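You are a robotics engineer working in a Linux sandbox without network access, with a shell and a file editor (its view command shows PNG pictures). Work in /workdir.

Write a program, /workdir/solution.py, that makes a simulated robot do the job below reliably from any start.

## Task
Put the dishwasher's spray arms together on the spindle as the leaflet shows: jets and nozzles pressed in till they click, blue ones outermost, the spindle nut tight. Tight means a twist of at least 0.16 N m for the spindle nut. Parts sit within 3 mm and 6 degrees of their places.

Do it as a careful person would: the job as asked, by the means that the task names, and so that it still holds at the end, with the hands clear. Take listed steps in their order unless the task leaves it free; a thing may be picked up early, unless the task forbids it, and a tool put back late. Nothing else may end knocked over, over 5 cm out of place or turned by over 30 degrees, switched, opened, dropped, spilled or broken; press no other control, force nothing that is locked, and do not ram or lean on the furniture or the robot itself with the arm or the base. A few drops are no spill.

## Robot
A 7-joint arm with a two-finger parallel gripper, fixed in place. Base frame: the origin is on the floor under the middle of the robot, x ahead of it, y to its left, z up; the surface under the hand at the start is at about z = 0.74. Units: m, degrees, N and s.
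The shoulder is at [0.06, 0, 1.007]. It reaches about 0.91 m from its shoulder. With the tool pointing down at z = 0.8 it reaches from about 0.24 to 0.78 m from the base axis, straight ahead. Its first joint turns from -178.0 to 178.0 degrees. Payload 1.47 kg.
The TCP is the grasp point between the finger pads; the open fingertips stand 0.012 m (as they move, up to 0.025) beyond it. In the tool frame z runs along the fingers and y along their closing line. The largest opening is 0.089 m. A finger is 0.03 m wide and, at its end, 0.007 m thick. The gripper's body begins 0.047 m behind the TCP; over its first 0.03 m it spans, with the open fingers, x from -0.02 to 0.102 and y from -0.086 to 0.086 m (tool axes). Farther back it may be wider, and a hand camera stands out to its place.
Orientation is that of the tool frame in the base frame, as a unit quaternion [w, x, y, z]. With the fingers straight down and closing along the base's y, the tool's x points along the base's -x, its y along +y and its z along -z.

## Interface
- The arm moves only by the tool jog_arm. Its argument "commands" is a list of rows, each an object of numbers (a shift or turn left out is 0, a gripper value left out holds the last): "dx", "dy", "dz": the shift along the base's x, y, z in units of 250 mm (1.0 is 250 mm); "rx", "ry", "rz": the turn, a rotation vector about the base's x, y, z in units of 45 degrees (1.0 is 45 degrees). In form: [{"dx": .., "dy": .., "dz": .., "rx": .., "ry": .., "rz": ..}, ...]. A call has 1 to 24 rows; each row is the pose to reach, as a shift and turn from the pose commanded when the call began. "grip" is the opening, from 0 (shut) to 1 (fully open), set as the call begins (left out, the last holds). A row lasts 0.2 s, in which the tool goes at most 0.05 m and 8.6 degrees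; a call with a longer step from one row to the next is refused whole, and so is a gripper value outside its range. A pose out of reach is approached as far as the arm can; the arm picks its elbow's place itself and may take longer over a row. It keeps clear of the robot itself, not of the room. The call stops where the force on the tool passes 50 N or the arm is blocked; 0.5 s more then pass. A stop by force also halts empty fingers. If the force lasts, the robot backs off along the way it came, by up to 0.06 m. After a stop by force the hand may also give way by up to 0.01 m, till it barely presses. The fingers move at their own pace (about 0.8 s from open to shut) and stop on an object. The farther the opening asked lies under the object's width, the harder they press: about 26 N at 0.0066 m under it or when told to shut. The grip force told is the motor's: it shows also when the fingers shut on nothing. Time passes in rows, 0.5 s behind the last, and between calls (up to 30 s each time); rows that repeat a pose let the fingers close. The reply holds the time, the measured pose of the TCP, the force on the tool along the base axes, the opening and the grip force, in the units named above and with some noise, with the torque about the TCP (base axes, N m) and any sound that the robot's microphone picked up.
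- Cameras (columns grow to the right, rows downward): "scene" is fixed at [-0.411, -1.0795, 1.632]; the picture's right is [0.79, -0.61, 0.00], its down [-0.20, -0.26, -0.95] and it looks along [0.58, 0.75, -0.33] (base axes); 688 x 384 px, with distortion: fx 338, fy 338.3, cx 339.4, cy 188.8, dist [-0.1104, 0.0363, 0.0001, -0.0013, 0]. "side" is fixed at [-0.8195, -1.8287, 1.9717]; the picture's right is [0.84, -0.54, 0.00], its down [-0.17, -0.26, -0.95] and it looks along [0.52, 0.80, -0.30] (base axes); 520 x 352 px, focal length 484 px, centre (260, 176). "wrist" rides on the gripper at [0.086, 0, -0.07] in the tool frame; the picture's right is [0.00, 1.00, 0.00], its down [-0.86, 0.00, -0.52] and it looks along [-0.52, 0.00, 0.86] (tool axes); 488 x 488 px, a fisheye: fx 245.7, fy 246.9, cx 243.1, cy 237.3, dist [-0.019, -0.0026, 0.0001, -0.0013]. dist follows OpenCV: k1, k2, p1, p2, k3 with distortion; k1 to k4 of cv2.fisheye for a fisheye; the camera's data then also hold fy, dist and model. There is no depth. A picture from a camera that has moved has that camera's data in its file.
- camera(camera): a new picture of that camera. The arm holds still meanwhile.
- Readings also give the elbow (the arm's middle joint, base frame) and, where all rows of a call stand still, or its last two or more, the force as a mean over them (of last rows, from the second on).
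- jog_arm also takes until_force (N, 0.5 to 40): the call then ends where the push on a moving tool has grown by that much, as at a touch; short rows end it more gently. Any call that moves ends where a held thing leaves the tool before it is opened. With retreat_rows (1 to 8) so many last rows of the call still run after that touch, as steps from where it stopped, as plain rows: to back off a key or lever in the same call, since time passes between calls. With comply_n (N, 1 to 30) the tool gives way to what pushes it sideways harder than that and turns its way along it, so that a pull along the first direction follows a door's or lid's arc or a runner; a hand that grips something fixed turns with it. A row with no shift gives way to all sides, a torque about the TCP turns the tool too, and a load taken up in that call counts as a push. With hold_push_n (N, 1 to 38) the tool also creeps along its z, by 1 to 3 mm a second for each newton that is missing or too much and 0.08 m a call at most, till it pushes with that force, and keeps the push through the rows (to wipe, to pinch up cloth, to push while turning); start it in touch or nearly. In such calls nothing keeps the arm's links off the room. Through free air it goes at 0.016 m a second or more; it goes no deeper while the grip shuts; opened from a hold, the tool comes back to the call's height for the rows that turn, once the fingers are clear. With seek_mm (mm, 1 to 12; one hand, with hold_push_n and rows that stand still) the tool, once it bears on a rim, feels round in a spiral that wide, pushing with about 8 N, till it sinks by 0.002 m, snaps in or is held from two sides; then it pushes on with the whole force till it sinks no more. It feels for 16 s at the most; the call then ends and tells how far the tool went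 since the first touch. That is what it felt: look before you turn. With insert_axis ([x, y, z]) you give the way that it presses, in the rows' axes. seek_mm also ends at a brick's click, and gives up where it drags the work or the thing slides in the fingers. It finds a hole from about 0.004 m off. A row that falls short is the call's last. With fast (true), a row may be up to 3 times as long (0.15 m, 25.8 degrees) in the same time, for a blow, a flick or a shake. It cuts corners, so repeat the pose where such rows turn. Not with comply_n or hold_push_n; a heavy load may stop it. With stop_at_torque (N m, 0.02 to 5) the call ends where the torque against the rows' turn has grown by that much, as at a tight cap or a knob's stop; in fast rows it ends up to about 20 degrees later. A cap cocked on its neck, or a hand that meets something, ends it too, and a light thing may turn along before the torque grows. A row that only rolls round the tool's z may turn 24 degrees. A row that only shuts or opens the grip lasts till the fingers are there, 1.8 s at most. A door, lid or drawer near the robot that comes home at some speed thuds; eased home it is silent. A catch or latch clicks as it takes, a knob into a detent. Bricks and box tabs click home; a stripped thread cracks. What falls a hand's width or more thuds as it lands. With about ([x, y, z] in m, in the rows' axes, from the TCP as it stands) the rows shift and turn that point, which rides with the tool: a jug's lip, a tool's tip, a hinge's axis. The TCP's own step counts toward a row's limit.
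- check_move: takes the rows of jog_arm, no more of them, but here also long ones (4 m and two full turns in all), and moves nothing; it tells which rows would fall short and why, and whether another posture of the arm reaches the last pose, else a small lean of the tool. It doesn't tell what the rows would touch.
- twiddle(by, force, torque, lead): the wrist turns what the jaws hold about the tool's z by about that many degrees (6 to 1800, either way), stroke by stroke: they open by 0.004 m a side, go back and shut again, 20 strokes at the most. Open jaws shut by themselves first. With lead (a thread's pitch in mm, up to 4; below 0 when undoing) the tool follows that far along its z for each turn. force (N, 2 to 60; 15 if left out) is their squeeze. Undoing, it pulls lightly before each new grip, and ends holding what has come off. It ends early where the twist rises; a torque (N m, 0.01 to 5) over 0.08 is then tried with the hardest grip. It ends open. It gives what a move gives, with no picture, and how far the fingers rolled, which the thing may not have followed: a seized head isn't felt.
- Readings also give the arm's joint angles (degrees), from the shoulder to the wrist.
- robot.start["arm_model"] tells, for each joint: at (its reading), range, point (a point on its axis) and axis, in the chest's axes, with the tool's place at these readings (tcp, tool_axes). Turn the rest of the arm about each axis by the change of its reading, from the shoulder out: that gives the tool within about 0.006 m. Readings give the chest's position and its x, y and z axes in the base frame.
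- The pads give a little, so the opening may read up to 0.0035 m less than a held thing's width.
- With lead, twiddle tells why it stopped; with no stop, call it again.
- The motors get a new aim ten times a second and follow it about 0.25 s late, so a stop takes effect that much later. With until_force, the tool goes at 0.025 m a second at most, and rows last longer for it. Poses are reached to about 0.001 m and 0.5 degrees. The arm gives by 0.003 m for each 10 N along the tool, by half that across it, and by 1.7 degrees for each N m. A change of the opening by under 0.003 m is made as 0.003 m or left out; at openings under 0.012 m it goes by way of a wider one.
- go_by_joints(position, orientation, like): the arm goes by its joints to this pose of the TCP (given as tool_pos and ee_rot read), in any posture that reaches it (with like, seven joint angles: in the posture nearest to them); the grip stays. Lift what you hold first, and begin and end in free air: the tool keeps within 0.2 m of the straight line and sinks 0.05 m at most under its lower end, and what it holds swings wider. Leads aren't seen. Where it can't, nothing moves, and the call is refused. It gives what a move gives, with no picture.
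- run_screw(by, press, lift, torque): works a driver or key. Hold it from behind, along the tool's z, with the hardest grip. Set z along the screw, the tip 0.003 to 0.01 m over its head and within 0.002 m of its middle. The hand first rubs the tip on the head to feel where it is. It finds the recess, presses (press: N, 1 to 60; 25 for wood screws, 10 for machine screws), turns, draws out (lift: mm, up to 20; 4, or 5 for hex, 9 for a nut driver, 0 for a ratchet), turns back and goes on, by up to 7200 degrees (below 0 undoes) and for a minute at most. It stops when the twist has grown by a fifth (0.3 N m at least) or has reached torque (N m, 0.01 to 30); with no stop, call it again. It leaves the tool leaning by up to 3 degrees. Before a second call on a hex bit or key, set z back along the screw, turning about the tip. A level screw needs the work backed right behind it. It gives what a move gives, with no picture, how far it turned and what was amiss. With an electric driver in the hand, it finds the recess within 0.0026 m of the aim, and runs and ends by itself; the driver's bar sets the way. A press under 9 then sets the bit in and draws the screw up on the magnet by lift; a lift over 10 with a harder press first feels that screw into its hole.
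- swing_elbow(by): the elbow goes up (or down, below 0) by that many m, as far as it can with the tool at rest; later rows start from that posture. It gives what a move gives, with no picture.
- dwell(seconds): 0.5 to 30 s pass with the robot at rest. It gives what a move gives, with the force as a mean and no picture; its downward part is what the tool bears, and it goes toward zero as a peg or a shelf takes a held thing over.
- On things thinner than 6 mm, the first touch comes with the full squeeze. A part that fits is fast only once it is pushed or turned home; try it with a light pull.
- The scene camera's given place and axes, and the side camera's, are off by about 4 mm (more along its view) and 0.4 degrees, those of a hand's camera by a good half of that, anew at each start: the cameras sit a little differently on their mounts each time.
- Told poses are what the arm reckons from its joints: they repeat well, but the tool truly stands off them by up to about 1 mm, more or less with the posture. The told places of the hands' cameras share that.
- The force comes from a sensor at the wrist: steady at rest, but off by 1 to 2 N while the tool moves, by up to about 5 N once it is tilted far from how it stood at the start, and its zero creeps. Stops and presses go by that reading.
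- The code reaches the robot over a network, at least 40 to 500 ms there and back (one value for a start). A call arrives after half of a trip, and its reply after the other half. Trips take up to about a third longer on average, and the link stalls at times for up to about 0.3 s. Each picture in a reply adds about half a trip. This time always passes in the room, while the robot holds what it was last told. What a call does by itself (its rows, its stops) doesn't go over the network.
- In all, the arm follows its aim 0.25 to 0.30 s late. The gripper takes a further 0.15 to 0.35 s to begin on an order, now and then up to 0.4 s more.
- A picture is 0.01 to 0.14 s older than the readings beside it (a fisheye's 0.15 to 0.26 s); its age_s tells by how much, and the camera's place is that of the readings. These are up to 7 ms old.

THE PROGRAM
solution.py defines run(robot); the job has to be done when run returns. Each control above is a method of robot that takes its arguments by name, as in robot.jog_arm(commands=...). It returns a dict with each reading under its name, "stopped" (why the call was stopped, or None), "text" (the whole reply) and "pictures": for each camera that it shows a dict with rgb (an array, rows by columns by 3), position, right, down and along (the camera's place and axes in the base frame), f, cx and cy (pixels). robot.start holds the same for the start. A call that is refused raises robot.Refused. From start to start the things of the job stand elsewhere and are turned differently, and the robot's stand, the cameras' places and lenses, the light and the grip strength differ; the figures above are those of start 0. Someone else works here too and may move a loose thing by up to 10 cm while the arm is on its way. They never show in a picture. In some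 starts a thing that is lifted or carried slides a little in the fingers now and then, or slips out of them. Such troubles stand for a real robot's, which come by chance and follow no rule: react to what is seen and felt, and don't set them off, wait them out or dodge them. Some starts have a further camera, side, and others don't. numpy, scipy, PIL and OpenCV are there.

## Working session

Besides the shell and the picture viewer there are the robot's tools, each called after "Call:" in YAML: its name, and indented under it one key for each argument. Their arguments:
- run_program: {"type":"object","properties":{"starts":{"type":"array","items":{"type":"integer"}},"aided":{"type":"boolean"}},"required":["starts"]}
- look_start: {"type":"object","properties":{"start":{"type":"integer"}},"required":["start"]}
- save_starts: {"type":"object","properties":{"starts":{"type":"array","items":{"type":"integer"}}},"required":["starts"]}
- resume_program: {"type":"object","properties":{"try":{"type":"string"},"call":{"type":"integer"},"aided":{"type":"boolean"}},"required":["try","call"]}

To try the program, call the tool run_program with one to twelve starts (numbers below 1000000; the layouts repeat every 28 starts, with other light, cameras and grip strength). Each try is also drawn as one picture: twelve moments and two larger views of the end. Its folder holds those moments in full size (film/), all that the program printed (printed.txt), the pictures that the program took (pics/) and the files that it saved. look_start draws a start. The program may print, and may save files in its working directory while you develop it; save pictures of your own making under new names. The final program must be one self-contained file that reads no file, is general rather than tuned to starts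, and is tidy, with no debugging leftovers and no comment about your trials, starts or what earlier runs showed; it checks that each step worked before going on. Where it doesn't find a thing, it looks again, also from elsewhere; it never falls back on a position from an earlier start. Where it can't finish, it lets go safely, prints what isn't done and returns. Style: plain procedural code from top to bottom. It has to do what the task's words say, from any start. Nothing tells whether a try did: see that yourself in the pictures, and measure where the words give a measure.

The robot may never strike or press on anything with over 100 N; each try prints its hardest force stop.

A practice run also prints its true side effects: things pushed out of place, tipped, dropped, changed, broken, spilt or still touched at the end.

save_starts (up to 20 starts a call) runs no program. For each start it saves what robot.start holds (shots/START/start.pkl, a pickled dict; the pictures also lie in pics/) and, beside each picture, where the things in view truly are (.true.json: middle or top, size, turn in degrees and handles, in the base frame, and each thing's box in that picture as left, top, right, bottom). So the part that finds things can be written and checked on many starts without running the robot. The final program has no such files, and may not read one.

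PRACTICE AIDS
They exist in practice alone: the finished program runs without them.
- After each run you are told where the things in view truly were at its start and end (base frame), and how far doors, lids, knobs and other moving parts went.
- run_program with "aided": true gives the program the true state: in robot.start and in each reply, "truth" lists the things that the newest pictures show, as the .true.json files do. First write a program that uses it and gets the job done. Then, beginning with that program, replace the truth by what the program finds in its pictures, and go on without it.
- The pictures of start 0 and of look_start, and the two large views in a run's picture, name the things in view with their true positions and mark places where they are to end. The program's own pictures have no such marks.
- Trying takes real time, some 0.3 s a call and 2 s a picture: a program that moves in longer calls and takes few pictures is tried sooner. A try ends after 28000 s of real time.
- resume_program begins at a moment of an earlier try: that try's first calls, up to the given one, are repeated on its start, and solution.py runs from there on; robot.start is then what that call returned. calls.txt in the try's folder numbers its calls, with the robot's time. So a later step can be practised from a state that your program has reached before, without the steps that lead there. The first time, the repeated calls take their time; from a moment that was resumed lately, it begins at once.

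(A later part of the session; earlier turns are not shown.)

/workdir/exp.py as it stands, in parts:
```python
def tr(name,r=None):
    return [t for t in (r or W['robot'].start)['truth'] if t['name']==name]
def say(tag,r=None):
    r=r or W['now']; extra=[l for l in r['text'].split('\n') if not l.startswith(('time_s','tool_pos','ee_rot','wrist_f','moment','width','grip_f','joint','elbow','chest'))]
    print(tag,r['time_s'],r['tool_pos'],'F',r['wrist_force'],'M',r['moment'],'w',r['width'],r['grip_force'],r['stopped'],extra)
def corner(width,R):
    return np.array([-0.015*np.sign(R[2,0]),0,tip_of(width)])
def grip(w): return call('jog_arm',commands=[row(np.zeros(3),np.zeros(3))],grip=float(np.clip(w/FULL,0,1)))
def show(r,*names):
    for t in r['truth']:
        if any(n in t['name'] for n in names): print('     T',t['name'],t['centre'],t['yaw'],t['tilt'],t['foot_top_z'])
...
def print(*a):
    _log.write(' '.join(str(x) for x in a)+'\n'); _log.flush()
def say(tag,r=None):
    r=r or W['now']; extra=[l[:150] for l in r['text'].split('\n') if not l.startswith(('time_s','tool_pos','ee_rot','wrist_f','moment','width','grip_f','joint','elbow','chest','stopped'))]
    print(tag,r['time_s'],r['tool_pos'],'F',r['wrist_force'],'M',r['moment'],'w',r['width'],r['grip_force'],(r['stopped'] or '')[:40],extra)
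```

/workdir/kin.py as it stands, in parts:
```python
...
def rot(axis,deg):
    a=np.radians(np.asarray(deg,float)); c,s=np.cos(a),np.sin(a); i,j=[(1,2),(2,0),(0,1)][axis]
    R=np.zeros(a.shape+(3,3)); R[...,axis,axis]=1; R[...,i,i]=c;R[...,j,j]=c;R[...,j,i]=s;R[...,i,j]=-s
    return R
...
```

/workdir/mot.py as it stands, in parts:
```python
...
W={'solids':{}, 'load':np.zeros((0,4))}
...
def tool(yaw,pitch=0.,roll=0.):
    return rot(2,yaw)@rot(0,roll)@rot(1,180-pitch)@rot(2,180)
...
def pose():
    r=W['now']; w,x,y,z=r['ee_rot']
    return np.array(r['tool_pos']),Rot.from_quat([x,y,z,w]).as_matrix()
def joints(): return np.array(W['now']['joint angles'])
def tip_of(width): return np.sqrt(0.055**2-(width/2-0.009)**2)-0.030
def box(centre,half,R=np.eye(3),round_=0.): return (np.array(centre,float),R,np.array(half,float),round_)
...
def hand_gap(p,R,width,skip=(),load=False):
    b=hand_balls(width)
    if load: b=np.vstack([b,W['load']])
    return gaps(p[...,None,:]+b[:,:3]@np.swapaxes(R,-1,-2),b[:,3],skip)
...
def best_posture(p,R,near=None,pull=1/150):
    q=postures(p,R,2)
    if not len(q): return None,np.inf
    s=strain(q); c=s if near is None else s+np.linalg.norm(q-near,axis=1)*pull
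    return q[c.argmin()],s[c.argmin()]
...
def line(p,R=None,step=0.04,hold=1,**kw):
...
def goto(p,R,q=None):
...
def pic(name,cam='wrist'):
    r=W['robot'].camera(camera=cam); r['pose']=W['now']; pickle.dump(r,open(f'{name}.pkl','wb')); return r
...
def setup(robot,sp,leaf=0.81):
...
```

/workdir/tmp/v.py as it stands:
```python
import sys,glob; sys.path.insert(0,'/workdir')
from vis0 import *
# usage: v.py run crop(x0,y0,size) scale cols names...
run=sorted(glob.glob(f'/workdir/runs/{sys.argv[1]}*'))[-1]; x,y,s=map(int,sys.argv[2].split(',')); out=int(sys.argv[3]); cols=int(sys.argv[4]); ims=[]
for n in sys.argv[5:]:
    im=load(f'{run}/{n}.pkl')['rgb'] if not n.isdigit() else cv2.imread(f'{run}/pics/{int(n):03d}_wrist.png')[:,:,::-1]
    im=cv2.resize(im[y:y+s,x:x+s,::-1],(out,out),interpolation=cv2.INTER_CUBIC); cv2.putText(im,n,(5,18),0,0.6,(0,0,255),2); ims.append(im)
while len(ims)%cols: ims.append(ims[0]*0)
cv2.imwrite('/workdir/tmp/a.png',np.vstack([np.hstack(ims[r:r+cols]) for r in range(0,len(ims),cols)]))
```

View /workdir/tmp/a.png

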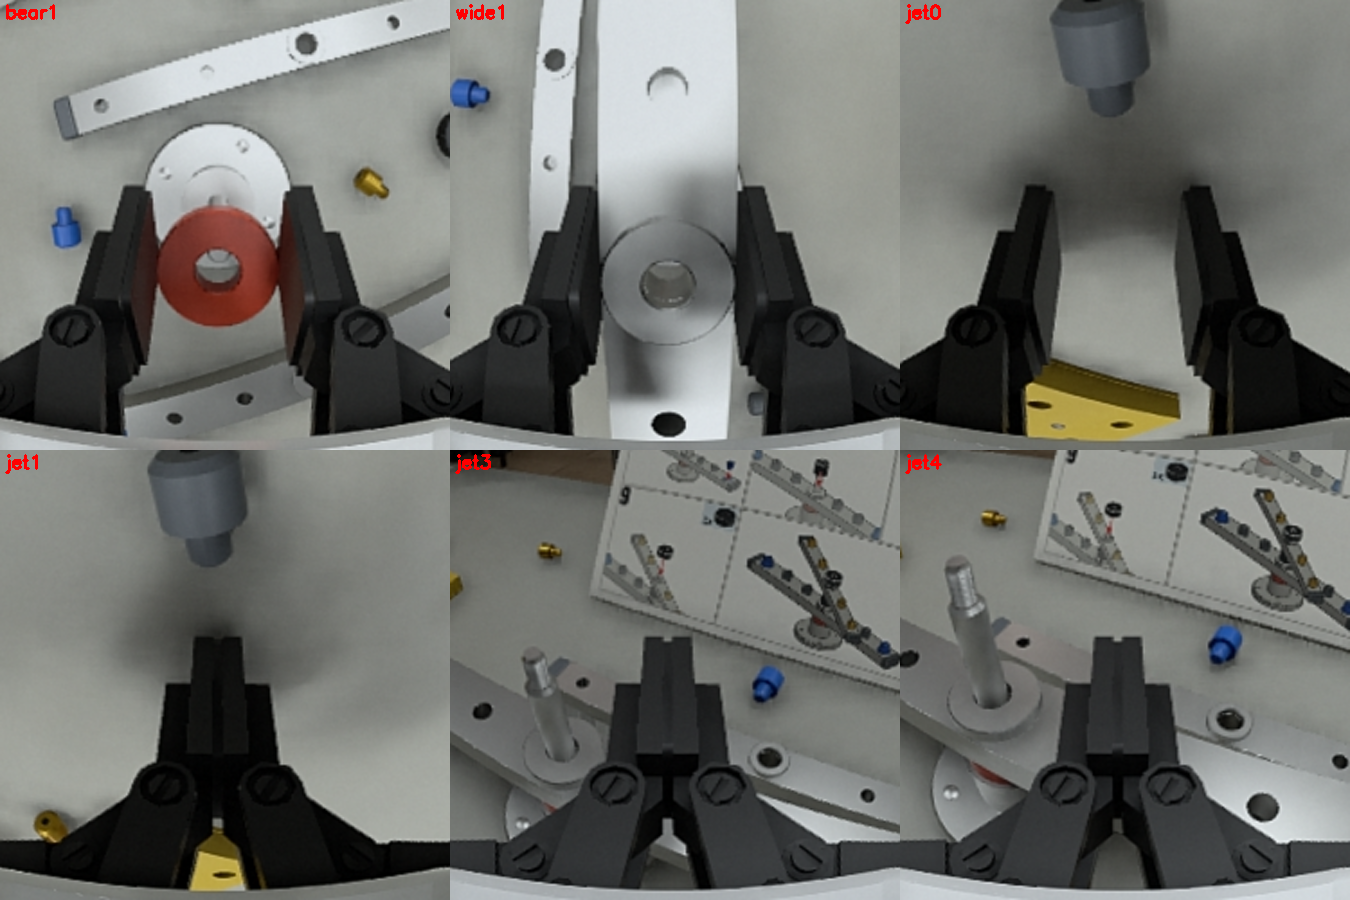

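```bash
cd /workdir; sed -n 36,46p runs/009_start0/calls.txt; cat > p.py <<'E'
def run(robot):
    np.set_printoptions(suppress=True,linewidth=150,precision=4)
    sp=np.array([0.65,-0.205]); setup(robot,sp,0.80)
    W['solids']['wide']=box([0.65,-0.205,0.796],[0.019,0.18,0.011])
    r=pic('look'); show(r,'grey')
    t=[t for t in tr('grey wash jet',r) if t['centre'][0]<0.5][0]; s=rot(2,t['yaw'])[:,0]; R=tool(t['yaw']+180,-5)
    base=np.array(t['centre'])+0.002*s
    b=np.array([-0.016,0,tip_of(0.018)]); p=base-0.0015*s-R@b; p[2]=0.741-(R@corner(0.018,R))[2]
    goto(p+[0,0,0.05],R); grip(0.034); line(p,R); line(p,R); pic('jet0'); grip(0); say('shut'); pic('jet1')
    held=pose()[1].T@(base-pose()[0]); print('held',held)
    line(p+[0,0,0.16],R); show(pic('jet2'),'grey')
    hole=np.array([0.65,-0.255,0.805]); R=tool(25,85); p=hole-R@held
    q,sc=best_posture(p,R); print(q,sc,hand_gap(p,R,0.018))
    goto(p+[0,0,0.05],R); say('hover'); show(pic('jet3'),'grey','wide')
    line(p+[0,0,0.014],R); line(p+[0,0,0.014],R); say('over'); print(joints()); show(pic('jet4'),'grey','wide')
    r=line(p+[0,0,-0.003],R,step=0.001,until_force=4); say('touch'); print(pose()[0]+pose()[1]@held); show(pic('jet5'),'grey','wide')
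E
cat kin.py mot.py exp.py p.py > solution.py
```

```text
36 73.1 s jog_arm
37 74.7 s jog_arm
38 74.9 s camera
39 77.2 s go_by_joints
40 78.5 s jog_arm
41 79.9 s jog_arm
42 81.1 s jog_arm
43 81.3 s camera
44 83.0 s jog_arm
45 83.2 s camera
46 85.1 s jog_arm
```

Call:
resume_program:
  try: "runs/009_start0"
  call: 40
  aided: true

```text
start 0: the program ran to its end; ended at 105 s after 19 calls; force stops 0; side effects: none; picture: runs/010_start0/film.png
truly, at the start (base frame, m): bearing ring middle [0.459, -0.454, 0.745], turned 16.0 degrees; wide wash arm middle [0.519, -0.226, 0.752], turned -89.0 degrees; spacer sleeve middle [0.407, -0.228, 0.752], turned 156.0 degrees; narrow rinse arm middle [0.717, -0.284, 0.749], turned -93.0 degrees; blue drive jet middle [0.664, -0.11, 0.749], turned -27.0 degrees; grey wash jet middle [0.583, -0.058, 0.749], turned -177.0 degrees; grey wash jet middle [0.664, 0.171, 0.749], turned 47.0 degrees; grey wash jet middle [0.445, 0.002, 0.749], turned 37.0 degrees; grey wash jet middle [0.819, 0.11, 0.749], turned 9.0 degrees; brass rinse nozzle middle [0.623, -0.298, 0.747], turned -172.0 degrees; brass rinse nozzle middle [0.591, 0.185, 0.747], turned -63.0 degrees; brass rinse nozzle middle [0.578, -0.003, 0.747], turned 42.0 degrees; spindle nut middle [0.631, -0.366, 0.749], turned 73.0 degrees
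truly, at the end (base frame, m): bearing ring middle [0.65, -0.206, 0.78], turned 34.0 degrees; wide wash arm middle [0.651, -0.205, 0.797], turned -90.0 degrees; spacer sleeve middle [0.407, -0.228, 0.752], turned 156.0 degrees; narrow rinse arm middle [0.717, -0.284, 0.749], turned -93.0 degrees; grey wash jet middle [0.583, -0.058, 0.749], turned -177.0 degrees; grey wash jet middle [0.664, 0.171, 0.749], turned 47.0 degrees; grey wash jet middle [0.819, 0.11, 0.749], turned 9.0 degrees; blue drive jet middle [0.775, -0.266, 0.749], turned -157.0 degrees; brass rinse nozzle middle [0.853, -0.033, 0.747], turned -65.0 degrees; brass rinse nozzle middle [0.591, 0.185, 0.747], turned -63.0 degrees; brass rinse nozzle middle [0.578, -0.003, 0.747], turned 42.0 degrees; spindle nut middle [0.631, -0.366, 0.749], turned 73.0 degrees; spray arm leaflet middle [0.907, -0.316, 0.873], turned -91.0 degrees
```

```bash
cd /workdir; cat $(ls -d runs/* | tail -1)/log.txt; python3 tmp/v.py 010 120,160,250 450 3 jet0 jet1 jet2 jet3 jet4 jet5
```

```text
     T grey wash jet [0.583, -0.058, 0.749] -177.0 90 [0.74, 0.758]
     T grey wash jet [0.664, 0.171, 0.749] 47.0 90 [0.74, 0.758]
     T grey wash jet [0.445, 0.002, 0.749] 37.0 90 [0.74, 0.758]
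  gbj [-11.  -5.   9. 152.   8.  29. 134.] -> [ 3.8  0.1 -3.8 -0.1 -0.8 -0.1  0.5] [ 0.5 -0.1 -0.1] None 79.9
shut 85.3 [0.4306, -0.0095, 0.7675] F [0.2, 0.4, -0.1] M [-0.05, 0.04, -0.01] w 0.0 21.6  ['mean force: [0.0, 0.27, -0.06]']
held [-0.0187  0.0006  0.0202]
     T grey wash jet [0.583, -0.058, 0.749] -177.0 90 [0.74, 0.758]
     T grey wash jet [0.39, -0.042, 0.749] 137.0 90 [0.738, 0.76]
     T grey wash jet [0.819, 0.11, 0.749] 9.0 90 [0.74, 0.758]
[  -4.3512   58.5378  -47.0053  109.5234  132.386   103.2893 -140.    ] 0.716464973941045 -0.001142589477319553
  gbj [  -4.   40.  -47.  113.  120.   94. -136.] -> [-2.7 -1.4  3.3 -0.3 -1.7 -1.6 -0.9] [0.  0.2 0. ] None 95.3
hover 96.7 [0.6331, -0.262, 0.8748] F [-0.5, 0.8, -0.5] M [0.03, -0.07, -0.13] w 0.0 20.5  []
     T wide wash arm [0.651, -0.205, 0.797] -90.0 0 [0.785, 0.809]
     T grey wash jet [0.583, -0.058, 0.749] -177.0 90 [0.74, 0.758]
     T grey wash jet [0.664, 0.171, 0.749] 47.0 90 [0.74, 0.758]
     T grey wash jet [0.819, 0.11, 0.749] 9.0 90 [0.74, 0.758]
over 99.4 [0.6329, -0.2623, 0.8399] F [-0.3, 0.7, -0.5] M [0.03, -0.07, -0.11] w 0.0 21.5  []
[ -11.4   50.7  -38.5  109.8  124.6   96.4 -143.3]
     T wide wash arm [0.651, -0.205, 0.797] -90.0 0 [0.785, 0.809]
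     T grey wash jet [0.583, -0.058, 0.749] -177.0 90 [0.74, 0.758]
     T grey wash jet [0.664, 0.171, 0.749] 47.0 90 [0.74, 0.758]
     T grey wash jet [0.819, 0.11, 0.749] 9.0 90 [0.74, 0.758]
touch 104.3 [0.633, -0.2628, 0.8227] F [-0.4, 0.9, -0.2] M [0.0, -0.02, -0.15] w 0.0 21.3  []
[ 0.6501 -0.2556  0.8023]
     T wide wash arm [0.651, -0.205, 0.797] -90.0 0 [0.785, 0.809]
     T grey wash jet [0.583, -0.058, 0.749] -177.0 90 [0.74, 0.758]
     T grey wash jet [0.664, 0.171, 0.749] 47.0 90 [0.74, 0.758]
     T grey wash jet [0.819, 0.11, 0.749] 9.0 90 [0.74, 0.758]
```

View /workdir/tmp/a.png

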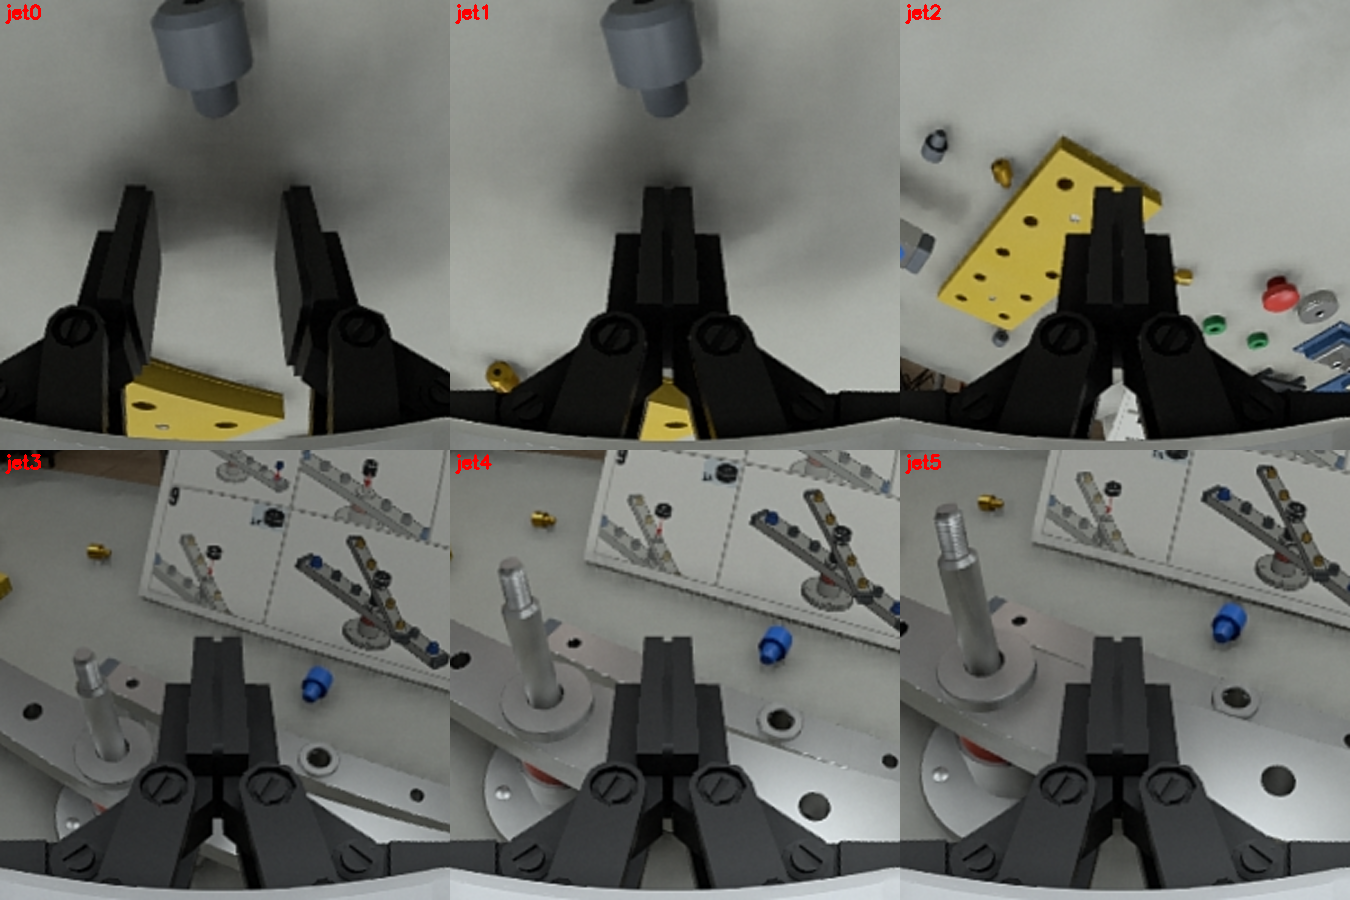

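```bash
cd /workdir; cat > p.py <<'E'
def run(robot):
    np.set_printoptions(suppress=True,linewidth=150,precision=4)
    sp=np.array([0.65,-0.205]); setup(robot,sp,0.80)
    W['solids']['wide']=box([0.65,-0.205,0.796],[0.019,0.18,0.011])
    r=pic('look')
    while True:
        t=[t for t in tr('grey wash jet',r) if t['centre'][0]<0.5][0]; s=rot(2,t['yaw'])[:,0]; R=tool(t['yaw']+180,-5)
        base=np.array(t['centre'])+0.002*s
        b=np.array([-0.016,0,tip_of(0.018)]); p=base-0.0015*s-R@b; p[2]=0.741-(R@corner(0.018,R))[2]
        goto(p+[0,0,0.05],R); line(p,R); line(p,R); r=pic('jet0'); show(r,'grey')
        t2=[t for t in tr('grey wash jet',r) if t['centre'][0]<0.5][0]
        if np.linalg.norm(np.subtract(t2['centre'],t['centre']))<0.002: break
        line(p+[0,0,0.05],R); r=pic('look')
    grip(0); say('shut'); pic('jet1')
    held=pose()[1].T@(base-pose()[0]); print('held',held)
    line(p+[0,0,0.16],R); show(pic('jet2'),'grey')
    hole=np.array([0.651,-0.255,0.805]); R=tool(25,85); p=hole-R@held
    q,sc=best_posture(p,R); print(q,sc,hand_gap(p,R,0.018))
    goto(p+[0,0,0.05],R); say('hover'); show(pic('jet3'),'grey','wide')
    line(p+[0,0,0.014],R); line(p+[0,0,0.014],R); say('over'); print(joints()); show(pic('jet4'),'grey','wide')
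    r=line(p+[0,0,-0.003],R,step=0.001,until_force=4); say('touch'); print(pose()[0]+pose()[1]@held); show(pic('jet5'),'grey','wide')
E
cat kin.py mot.py exp.py p.py > solution.py
```

```text
(no output)
```

Call:
resume_program:
  try: "runs/009_start0"
  call: 40
  aided: true

```text
start 0: the program ran to its end; ended at 110 s after 24 calls; force stops 0; side effects: sa jet3 is still touched; picture: runs/011_start0/film.png
truly, at the start (base frame, m): bearing ring middle [0.459, -0.454, 0.745], turned 16.0 degrees; wide wash arm middle [0.519, -0.226, 0.752], turned -89.0 degrees; spacer sleeve middle [0.407, -0.228, 0.752], turned 156.0 degrees; narrow rinse arm middle [0.717, -0.284, 0.749], turned -93.0 degrees; blue drive jet middle [0.664, -0.11, 0.749], turned -27.0 degrees; grey wash jet middle [0.583, -0.058, 0.749], turned -177.0 degrees; grey wash jet middle [0.664, 0.171, 0.749], turned 47.0 degrees; grey wash jet middle [0.445, 0.002, 0.749], turned 37.0 degrees; grey wash jet middle [0.819, 0.11, 0.749], turned 9.0 degrees; brass rinse nozzle middle [0.623, -0.298, 0.747], turned -172.0 degrees; brass rinse nozzle middle [0.591, 0.185, 0.747], turned -63.0 degrees; brass rinse nozzle middle [0.578, -0.003, 0.747], turned 42.0 degrees; spindle nut middle [0.631, -0.366, 0.749], turned 73.0 degrees
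truly, at the end (base frame, m): bearing ring middle [0.65, -0.206, 0.78], turned 34.0 degrees; wide wash arm middle [0.65, -0.205, 0.798], turned -90.0 degrees; spacer sleeve middle [0.407, -0.228, 0.752], turned 156.0 degrees; narrow rinse arm middle [0.717, -0.284, 0.749], turned -93.0 degrees; grey wash jet middle [0.583, -0.058, 0.749], turned -177.0 degrees; grey wash jet middle [0.664, 0.171, 0.749], turned 47.0 degrees; grey wash jet middle [0.652, -0.255, 0.81], turned -155.0 degrees; grey wash jet middle [0.819, 0.11, 0.749], turned 9.0 degrees; blue drive jet middle [0.775, -0.266, 0.749], turned -157.0 degrees; brass rinse nozzle middle [0.623, -0.298, 0.747], turned -172.0 degrees; brass rinse nozzle middle [0.853, -0.033, 0.747], turned -65.0 degrees; brass rinse nozzle middle [0.591, 0.185, 0.747], turned -63.0 degrees; brass rinse nozzle middle [0.578, -0.003, 0.747], turned 42.0 degrees; spindle nut middle [0.631, -0.366, 0.749], turned 73.0 degrees; spray arm leaflet middle [0.907, -0.316, 0.873], turned -91.0 degrees
```

```bash
cd /workdir; cat $(ls -d runs/* | tail -1)/log.txt; tail -8 runs/011*/calls.txt; python3 tmp/v.py 011 160,220,170 450 3 jet0 jet1 jet2 jet3 jet4 jet5
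```

```text
  gbj [-11.  -5.   9. 152.   8.  29. 134.] -> [ 3.8  0.1 -3.8 -0.1 -0.8 -0.1  0.5] [ 0.5 -0.1 -0.1] None 79.9
     T grey wash jet [0.583, -0.058, 0.749] -177.0 90 [0.74, 0.758]
     T grey wash jet [0.394, -0.051, 0.749] -75.0 90 [0.738, 0.76]
  gbj [   2.  -11.   -6.  158.  -11.   32. -100.] -> [ 3.8 -0.  -4.2 -0.1 -0.9  0.2  0.4] [-0.1 -0.2 -0.2] None 90.0
     T grey wash jet [0.583, -0.058, 0.749] -177.0 90 [0.74, 0.758]
     T grey wash jet [0.394, -0.051, 0.749] -75.0 90 [0.738, 0.76]
shut 94.5 [0.3894, -0.0347, 0.7673] F [-0.1, 0.2, 0.0] M [-0.02, -0.01, 0.0] w 0.0239 25.4  ['mean force: [-0.06, 0.17, 0.03]']
held [-0.0174  0.0002  0.0198]
     T grey wash jet [0.583, -0.058, 0.749] -177.0 90 [0.74, 0.758]
     T grey wash jet [0.664, 0.171, 0.749] 47.0 90 [0.74, 0.758]
     T grey wash jet [0.393, -0.05, 0.909] -75.0 90 [0.898, 0.92]
     T grey wash jet [0.819, 0.11, 0.749] 9.0 90 [0.74, 0.758]
[  -4.5402   58.7485  -46.7451  109.1351  132.4806  103.1018 -140.    ] 0.712754290738028 -0.0025262875132856053
  gbj [ -12.   36.  -38.  113.  116.   89. -138.] -> [-1.  -0.5  1.4  0.2 -0.3 -0.8 -0.7] [-0.3 -0.7 -0.7] None 101.6
hover 103.0 [0.6351, -0.2614, 0.8746] F [-0.3, 0.9, -0.4] M [0.01, -0.04, -0.13] w 0.0239 25.2  []
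     T wide wash arm [0.651, -0.205, 0.797] -90.0 0 [0.785, 0.809]
     T grey wash jet [0.583, -0.058, 0.749] -177.0 90 [0.74, 0.758]
     T grey wash jet [0.664, 0.171, 0.749] 47.0 90 [0.74, 0.758]
     T grey wash jet [0.651, -0.253, 0.858] -155.0 90 [0.847, 0.869]
     T grey wash jet [0.819, 0.11, 0.749] 9.0 90 [0.74, 0.758]
over 105.7 [0.6346, -0.2627, 0.8379] F [-0.5, 1.2, -0.4] M [0.01, -0.04, -0.19] w 0.0239 26.1  []
[ -17.1   48.2  -31.6  108.8  120.6   92.  -145.7]
     T wide wash arm [0.651, -0.205, 0.797] -90.0 0 [0.785, 0.809]
     T grey wash jet [0.583, -0.058, 0.749] -177.0 90 [0.74, 0.758]
     T grey wash jet [0.664, 0.171, 0.749] 47.0 90 [0.74, 0.758]
     T grey wash jet [0.651, -0.255, 0.821] -155.0 90 [0.81, 0.832]
     T grey wash jet [0.819, 0.11, 0.749] 9.0 90 [0.74, 0.758]
touch 109.9 [0.6354, -0.2628, 0.8268] F [-0.3, 0.5, 1.1] M [0.01, -0.06, -0.14] w 0.0239 25.8 stopped in row 16: the force on the tool []
[ 0.6519 -0.2554  0.8077]
     T wide wash arm [0.65, -0.205, 0.798] -90.0 3 [0.777, 0.819]
     T grey wash jet [0.583, -0.058, 0.749] -177.0 90 [0.74, 0.758]
     T grey wash jet [0.664, 0.171, 0.749] 47.0 90 [0.74, 0.758]
     T grey wash jet [0.652, -0.255, 0.81] -155.0 90 [0.799, 0.82]
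     T grey wash jet [0.819, 0.11, 0.749] 9.0 90 [0.74, 0.758]
57 101.6 s go_by_joints
58 103.0 s jog_arm
59 103.2 s camera
60 104.5 s jog_arm
61 105.7 s jog_arm
62 105.9 s camera
63 109.9 s jog_arm
64 110.2 s camera
```

View /workdir/tmp/a.png

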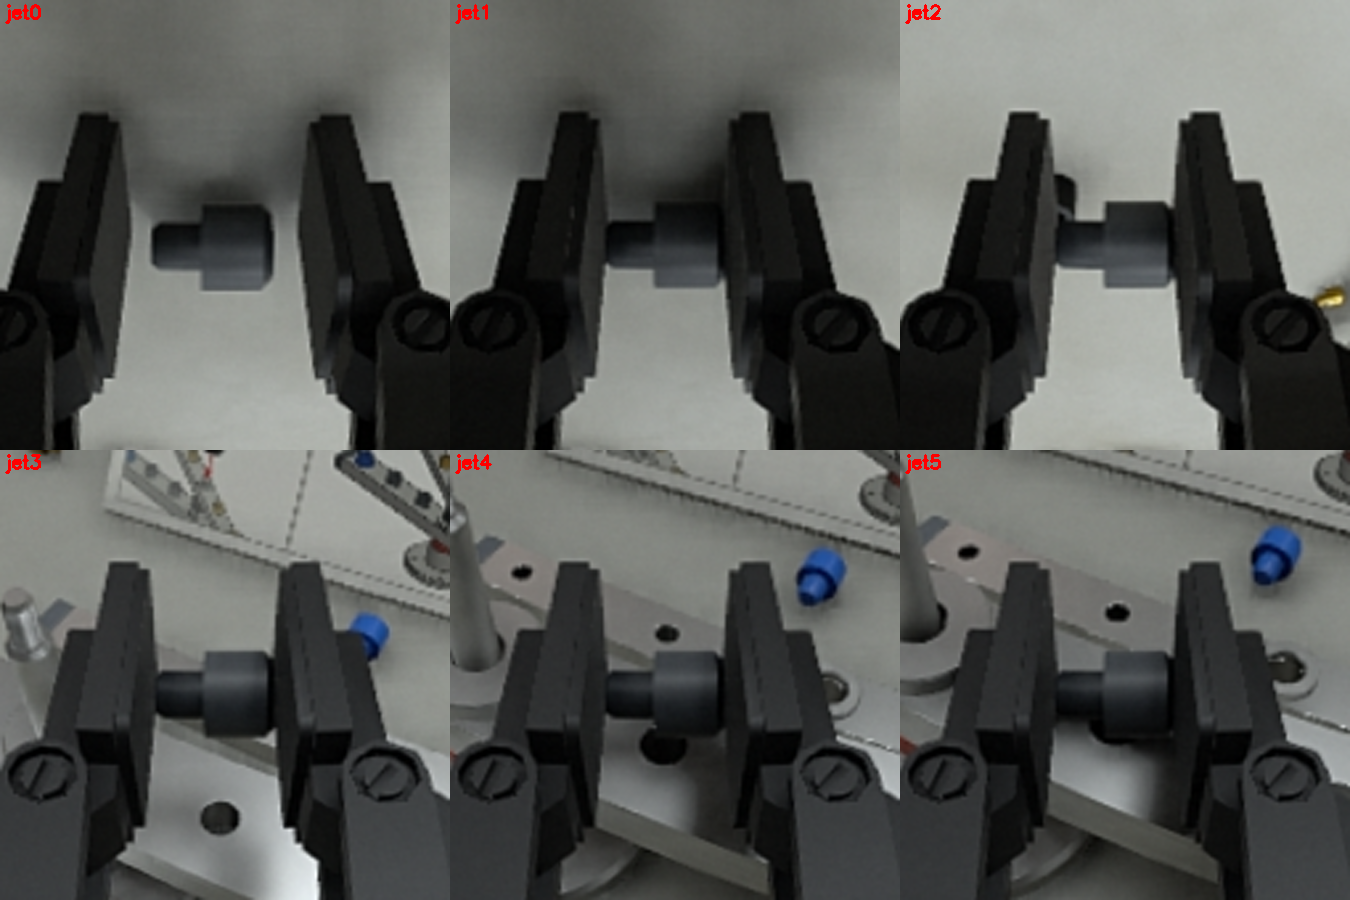

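```bash
cd /workdir; cat > p.py <<'E'
def run(robot):
    np.set_printoptions(suppress=True,linewidth=150,precision=4)
    sp=np.array([0.65,-0.205]); setup(robot,sp,0.80)
    W['solids']['wide']=box([0.65,-0.205,0.796],[0.019,0.18,0.011])
    line(pose()[0]+[0,0,0.08])
    s=rot(2,47)[:,0]; R=tool(47+180,-5)
    base=np.array([0.664,0.171,0.749])+0.002*s
    b=np.array([-0.016,0,tip_of(0.018)]); p=base-0.0015*s-R@b; p[2]=0.741-(R@corner(0.018,R))[2]
    goto(p+[0,0,0.05],R); line(p,R); line(p,R); r=pic('jet0'); show(r,'grey')
    grip(0); say('shut'); pic('jet1')
    held=pose()[1].T@(base-pose()[0]); print('held',held)
    line(p+[0,0,0.16],R); show(pic('jet2'),'grey')
    hole=np.array([0.651,-0.305,0.805]); R=tool(25,85); p=hole-R@held
    q,sc=best_posture(p,R); print(q,sc,hand_gap(p,R,0.018))
    goto(p+[0,0,0.05],R); say('hover'); show(pic('jet3'),'grey','wide')
    line(p+[0,0,0.014],R); line(p+[0,0,0.014],R); say('over'); print(joints()); show(pic('jet4'),'grey','wide')
    for i in range(7):
        r=line(p+[0,0,0.008-i*0.004],R,step=0.001,hold=3); say('push'); print(pose()[0]+pose()[1]@held); show(pic(f'push{i}'),'grey','wide')
        if r['wrist_force'][2]>25: break
    grip(0.03); line(pose()[0]+[0,0,0.04]); show(pic('end'),'grey','wide')
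E
cat kin.py mot.py exp.py p.py > solution.py
```

```text
(no output)
```

Call:
resume_program:
  try: "runs/009_start0"
  call: 40
  aided: true

```text
start 0: the program crashed; ended at 84 s after 3 calls; force stops 0; side effects: sa jet2 is still touched; picture: runs/012_start0/film.png
truly, at the start (base frame, m): bearing ring middle [0.459, -0.454, 0.745], turned 16.0 degrees; wide wash arm middle [0.519, -0.226, 0.752], turned -89.0 degrees; spacer sleeve middle [0.407, -0.228, 0.752], turned 156.0 degrees; narrow rinse arm middle [0.717, -0.284, 0.749], turned -93.0 degrees; blue drive jet middle [0.664, -0.11, 0.749], turned -27.0 degrees; grey wash jet middle [0.583, -0.058, 0.749], turned -177.0 degrees; grey wash jet middle [0.664, 0.171, 0.749], turned 47.0 degrees; grey wash jet middle [0.445, 0.002, 0.749], turned 37.0 degrees; grey wash jet middle [0.819, 0.11, 0.749], turned 9.0 degrees; brass rinse nozzle middle [0.623, -0.298, 0.747], turned -172.0 degrees; brass rinse nozzle middle [0.591, 0.185, 0.747], turned -63.0 degrees; brass rinse nozzle middle [0.578, -0.003, 0.747], turned 42.0 degrees; spindle nut middle [0.631, -0.366, 0.749], turned 73.0 degrees
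truly, at the end (base frame, m): wide wash arm middle [0.651, -0.205, 0.797], turned -90.0 degrees; spacer sleeve middle [0.407, -0.228, 0.752], turned 156.0 degrees; narrow rinse arm middle [0.717, -0.284, 0.749], turned -93.0 degrees; grey wash jet middle [0.677, 0.164, 0.749], turned 107.0 degrees; grey wash jet middle [0.819, 0.11, 0.749], turned 9.0 degrees; brass rinse nozzle middle [0.853, -0.033, 0.747], turned -65.0 degrees; brass rinse nozzle middle [0.591, 0.185, 0.747], turned -63.0 degrees; spindle nut middle [0.631, -0.366, 0.749], turned 73.0 degrees; portion ring middle [0.64, 0.285, 0.746], turned -90.0 degrees; red knob middle [0.55, 0.285, 0.754], turned -90.0 degrees; swivel spout middle [0.73, 0.327, 0.755], turned -90.0 degrees; portion ring middle [0.64, 0.365, 0.746], turned -90.0 degrees; lock collar middle [0.55, 0.365, 0.749], turned -90.0 degrees; pump cover middle [0.73, 0.515, 0.756], turned -90.0 degrees; valve foot middle [0.6, 0.515, 0.762], turned -90.0 degrees; sauce pump leaflet middle [0.914, 0.515, 0.873], turned -90.0 degrees
Traceback (most recent call last):
  File "solution.py", line 161, in run
    goto(p+[0,0,0.05],R); line(p,R); line(p,R); r=pic('jet0'); show(r,'grey')
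                          ~~~~^^^^^
  File "solution.py", line 109, in line
    if np.linalg.norm(pose()[0]-p0-d*m/n)>0.004: raise Trouble('fell short '+r['text'])
                                                 ^^^^^^^^^^^^^^^^^^^^^^^^^^^^^^^^^^^^^^
<run_path>.Trouble: fell short time_s: 83.6
tool_pos: [0.658, 0.1568, 0.7758]
ee_rot: [0.049, -0.398, 0.916, 0.013]
wrist_force: [3.8, -0.7, 9.2]
moment: [0.03, -0.23, -0.01]
width: 0.0357
grip_force: 2.3
joint angles: [28.6, 40.1, -17.0, 96.2, 20.0, 41.2, 134.3]
elbow: [0.267, 0.0951, 1.199]
joints allow a turn about the tool's z of: [60.0, -350.0]
chest position: [-0.0003, -0.0001, 1.007]
chest axes: [[1.0, 0.0, 0.0001], [0.0, 1.0, 0.0001], [-0.0001, -0.0001, 1.0]]
```

```bash
cd /workdir; grep -v '0.749]' $(ls -d runs/* | tail -1)/log.txt; python3 tmp/v.py 012 160,220,170 400 4 jet0 jet1 jet2 jet3 jet4 push1 push3 end
```

```text
  gbj [ 29.  36. -18.  96.  18.  47. 136.] -> [ 0.3 -0.  -0.4  0.2  0.5 -0.2 -0.4] [-0.1  0.5 -0. ] None 82.0Traceback (most recent call last):
  File "/workdir/tmp/v.py", line 6, in <module>
    im=load(f'{run}/{n}.pkl')['rgb'] if not n.isdigit() else cv2.imread(f'{run}/pics/{int(n):03d}_wrist.png')[:,:,::-1]
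       ~~~~^^^^^^^^^^^^^^^^^^
  File "/workdir/vis0.py", line 23, in load
    def load(f): return pickle.load(open(f,'rb'))['pictures']['wrist']
                                    ~~~~^^^^^^^^
FileNotFoundError: [Errno 2] No such file or directory: '/workdir/runs/012_start0/jet0.pkl'
```

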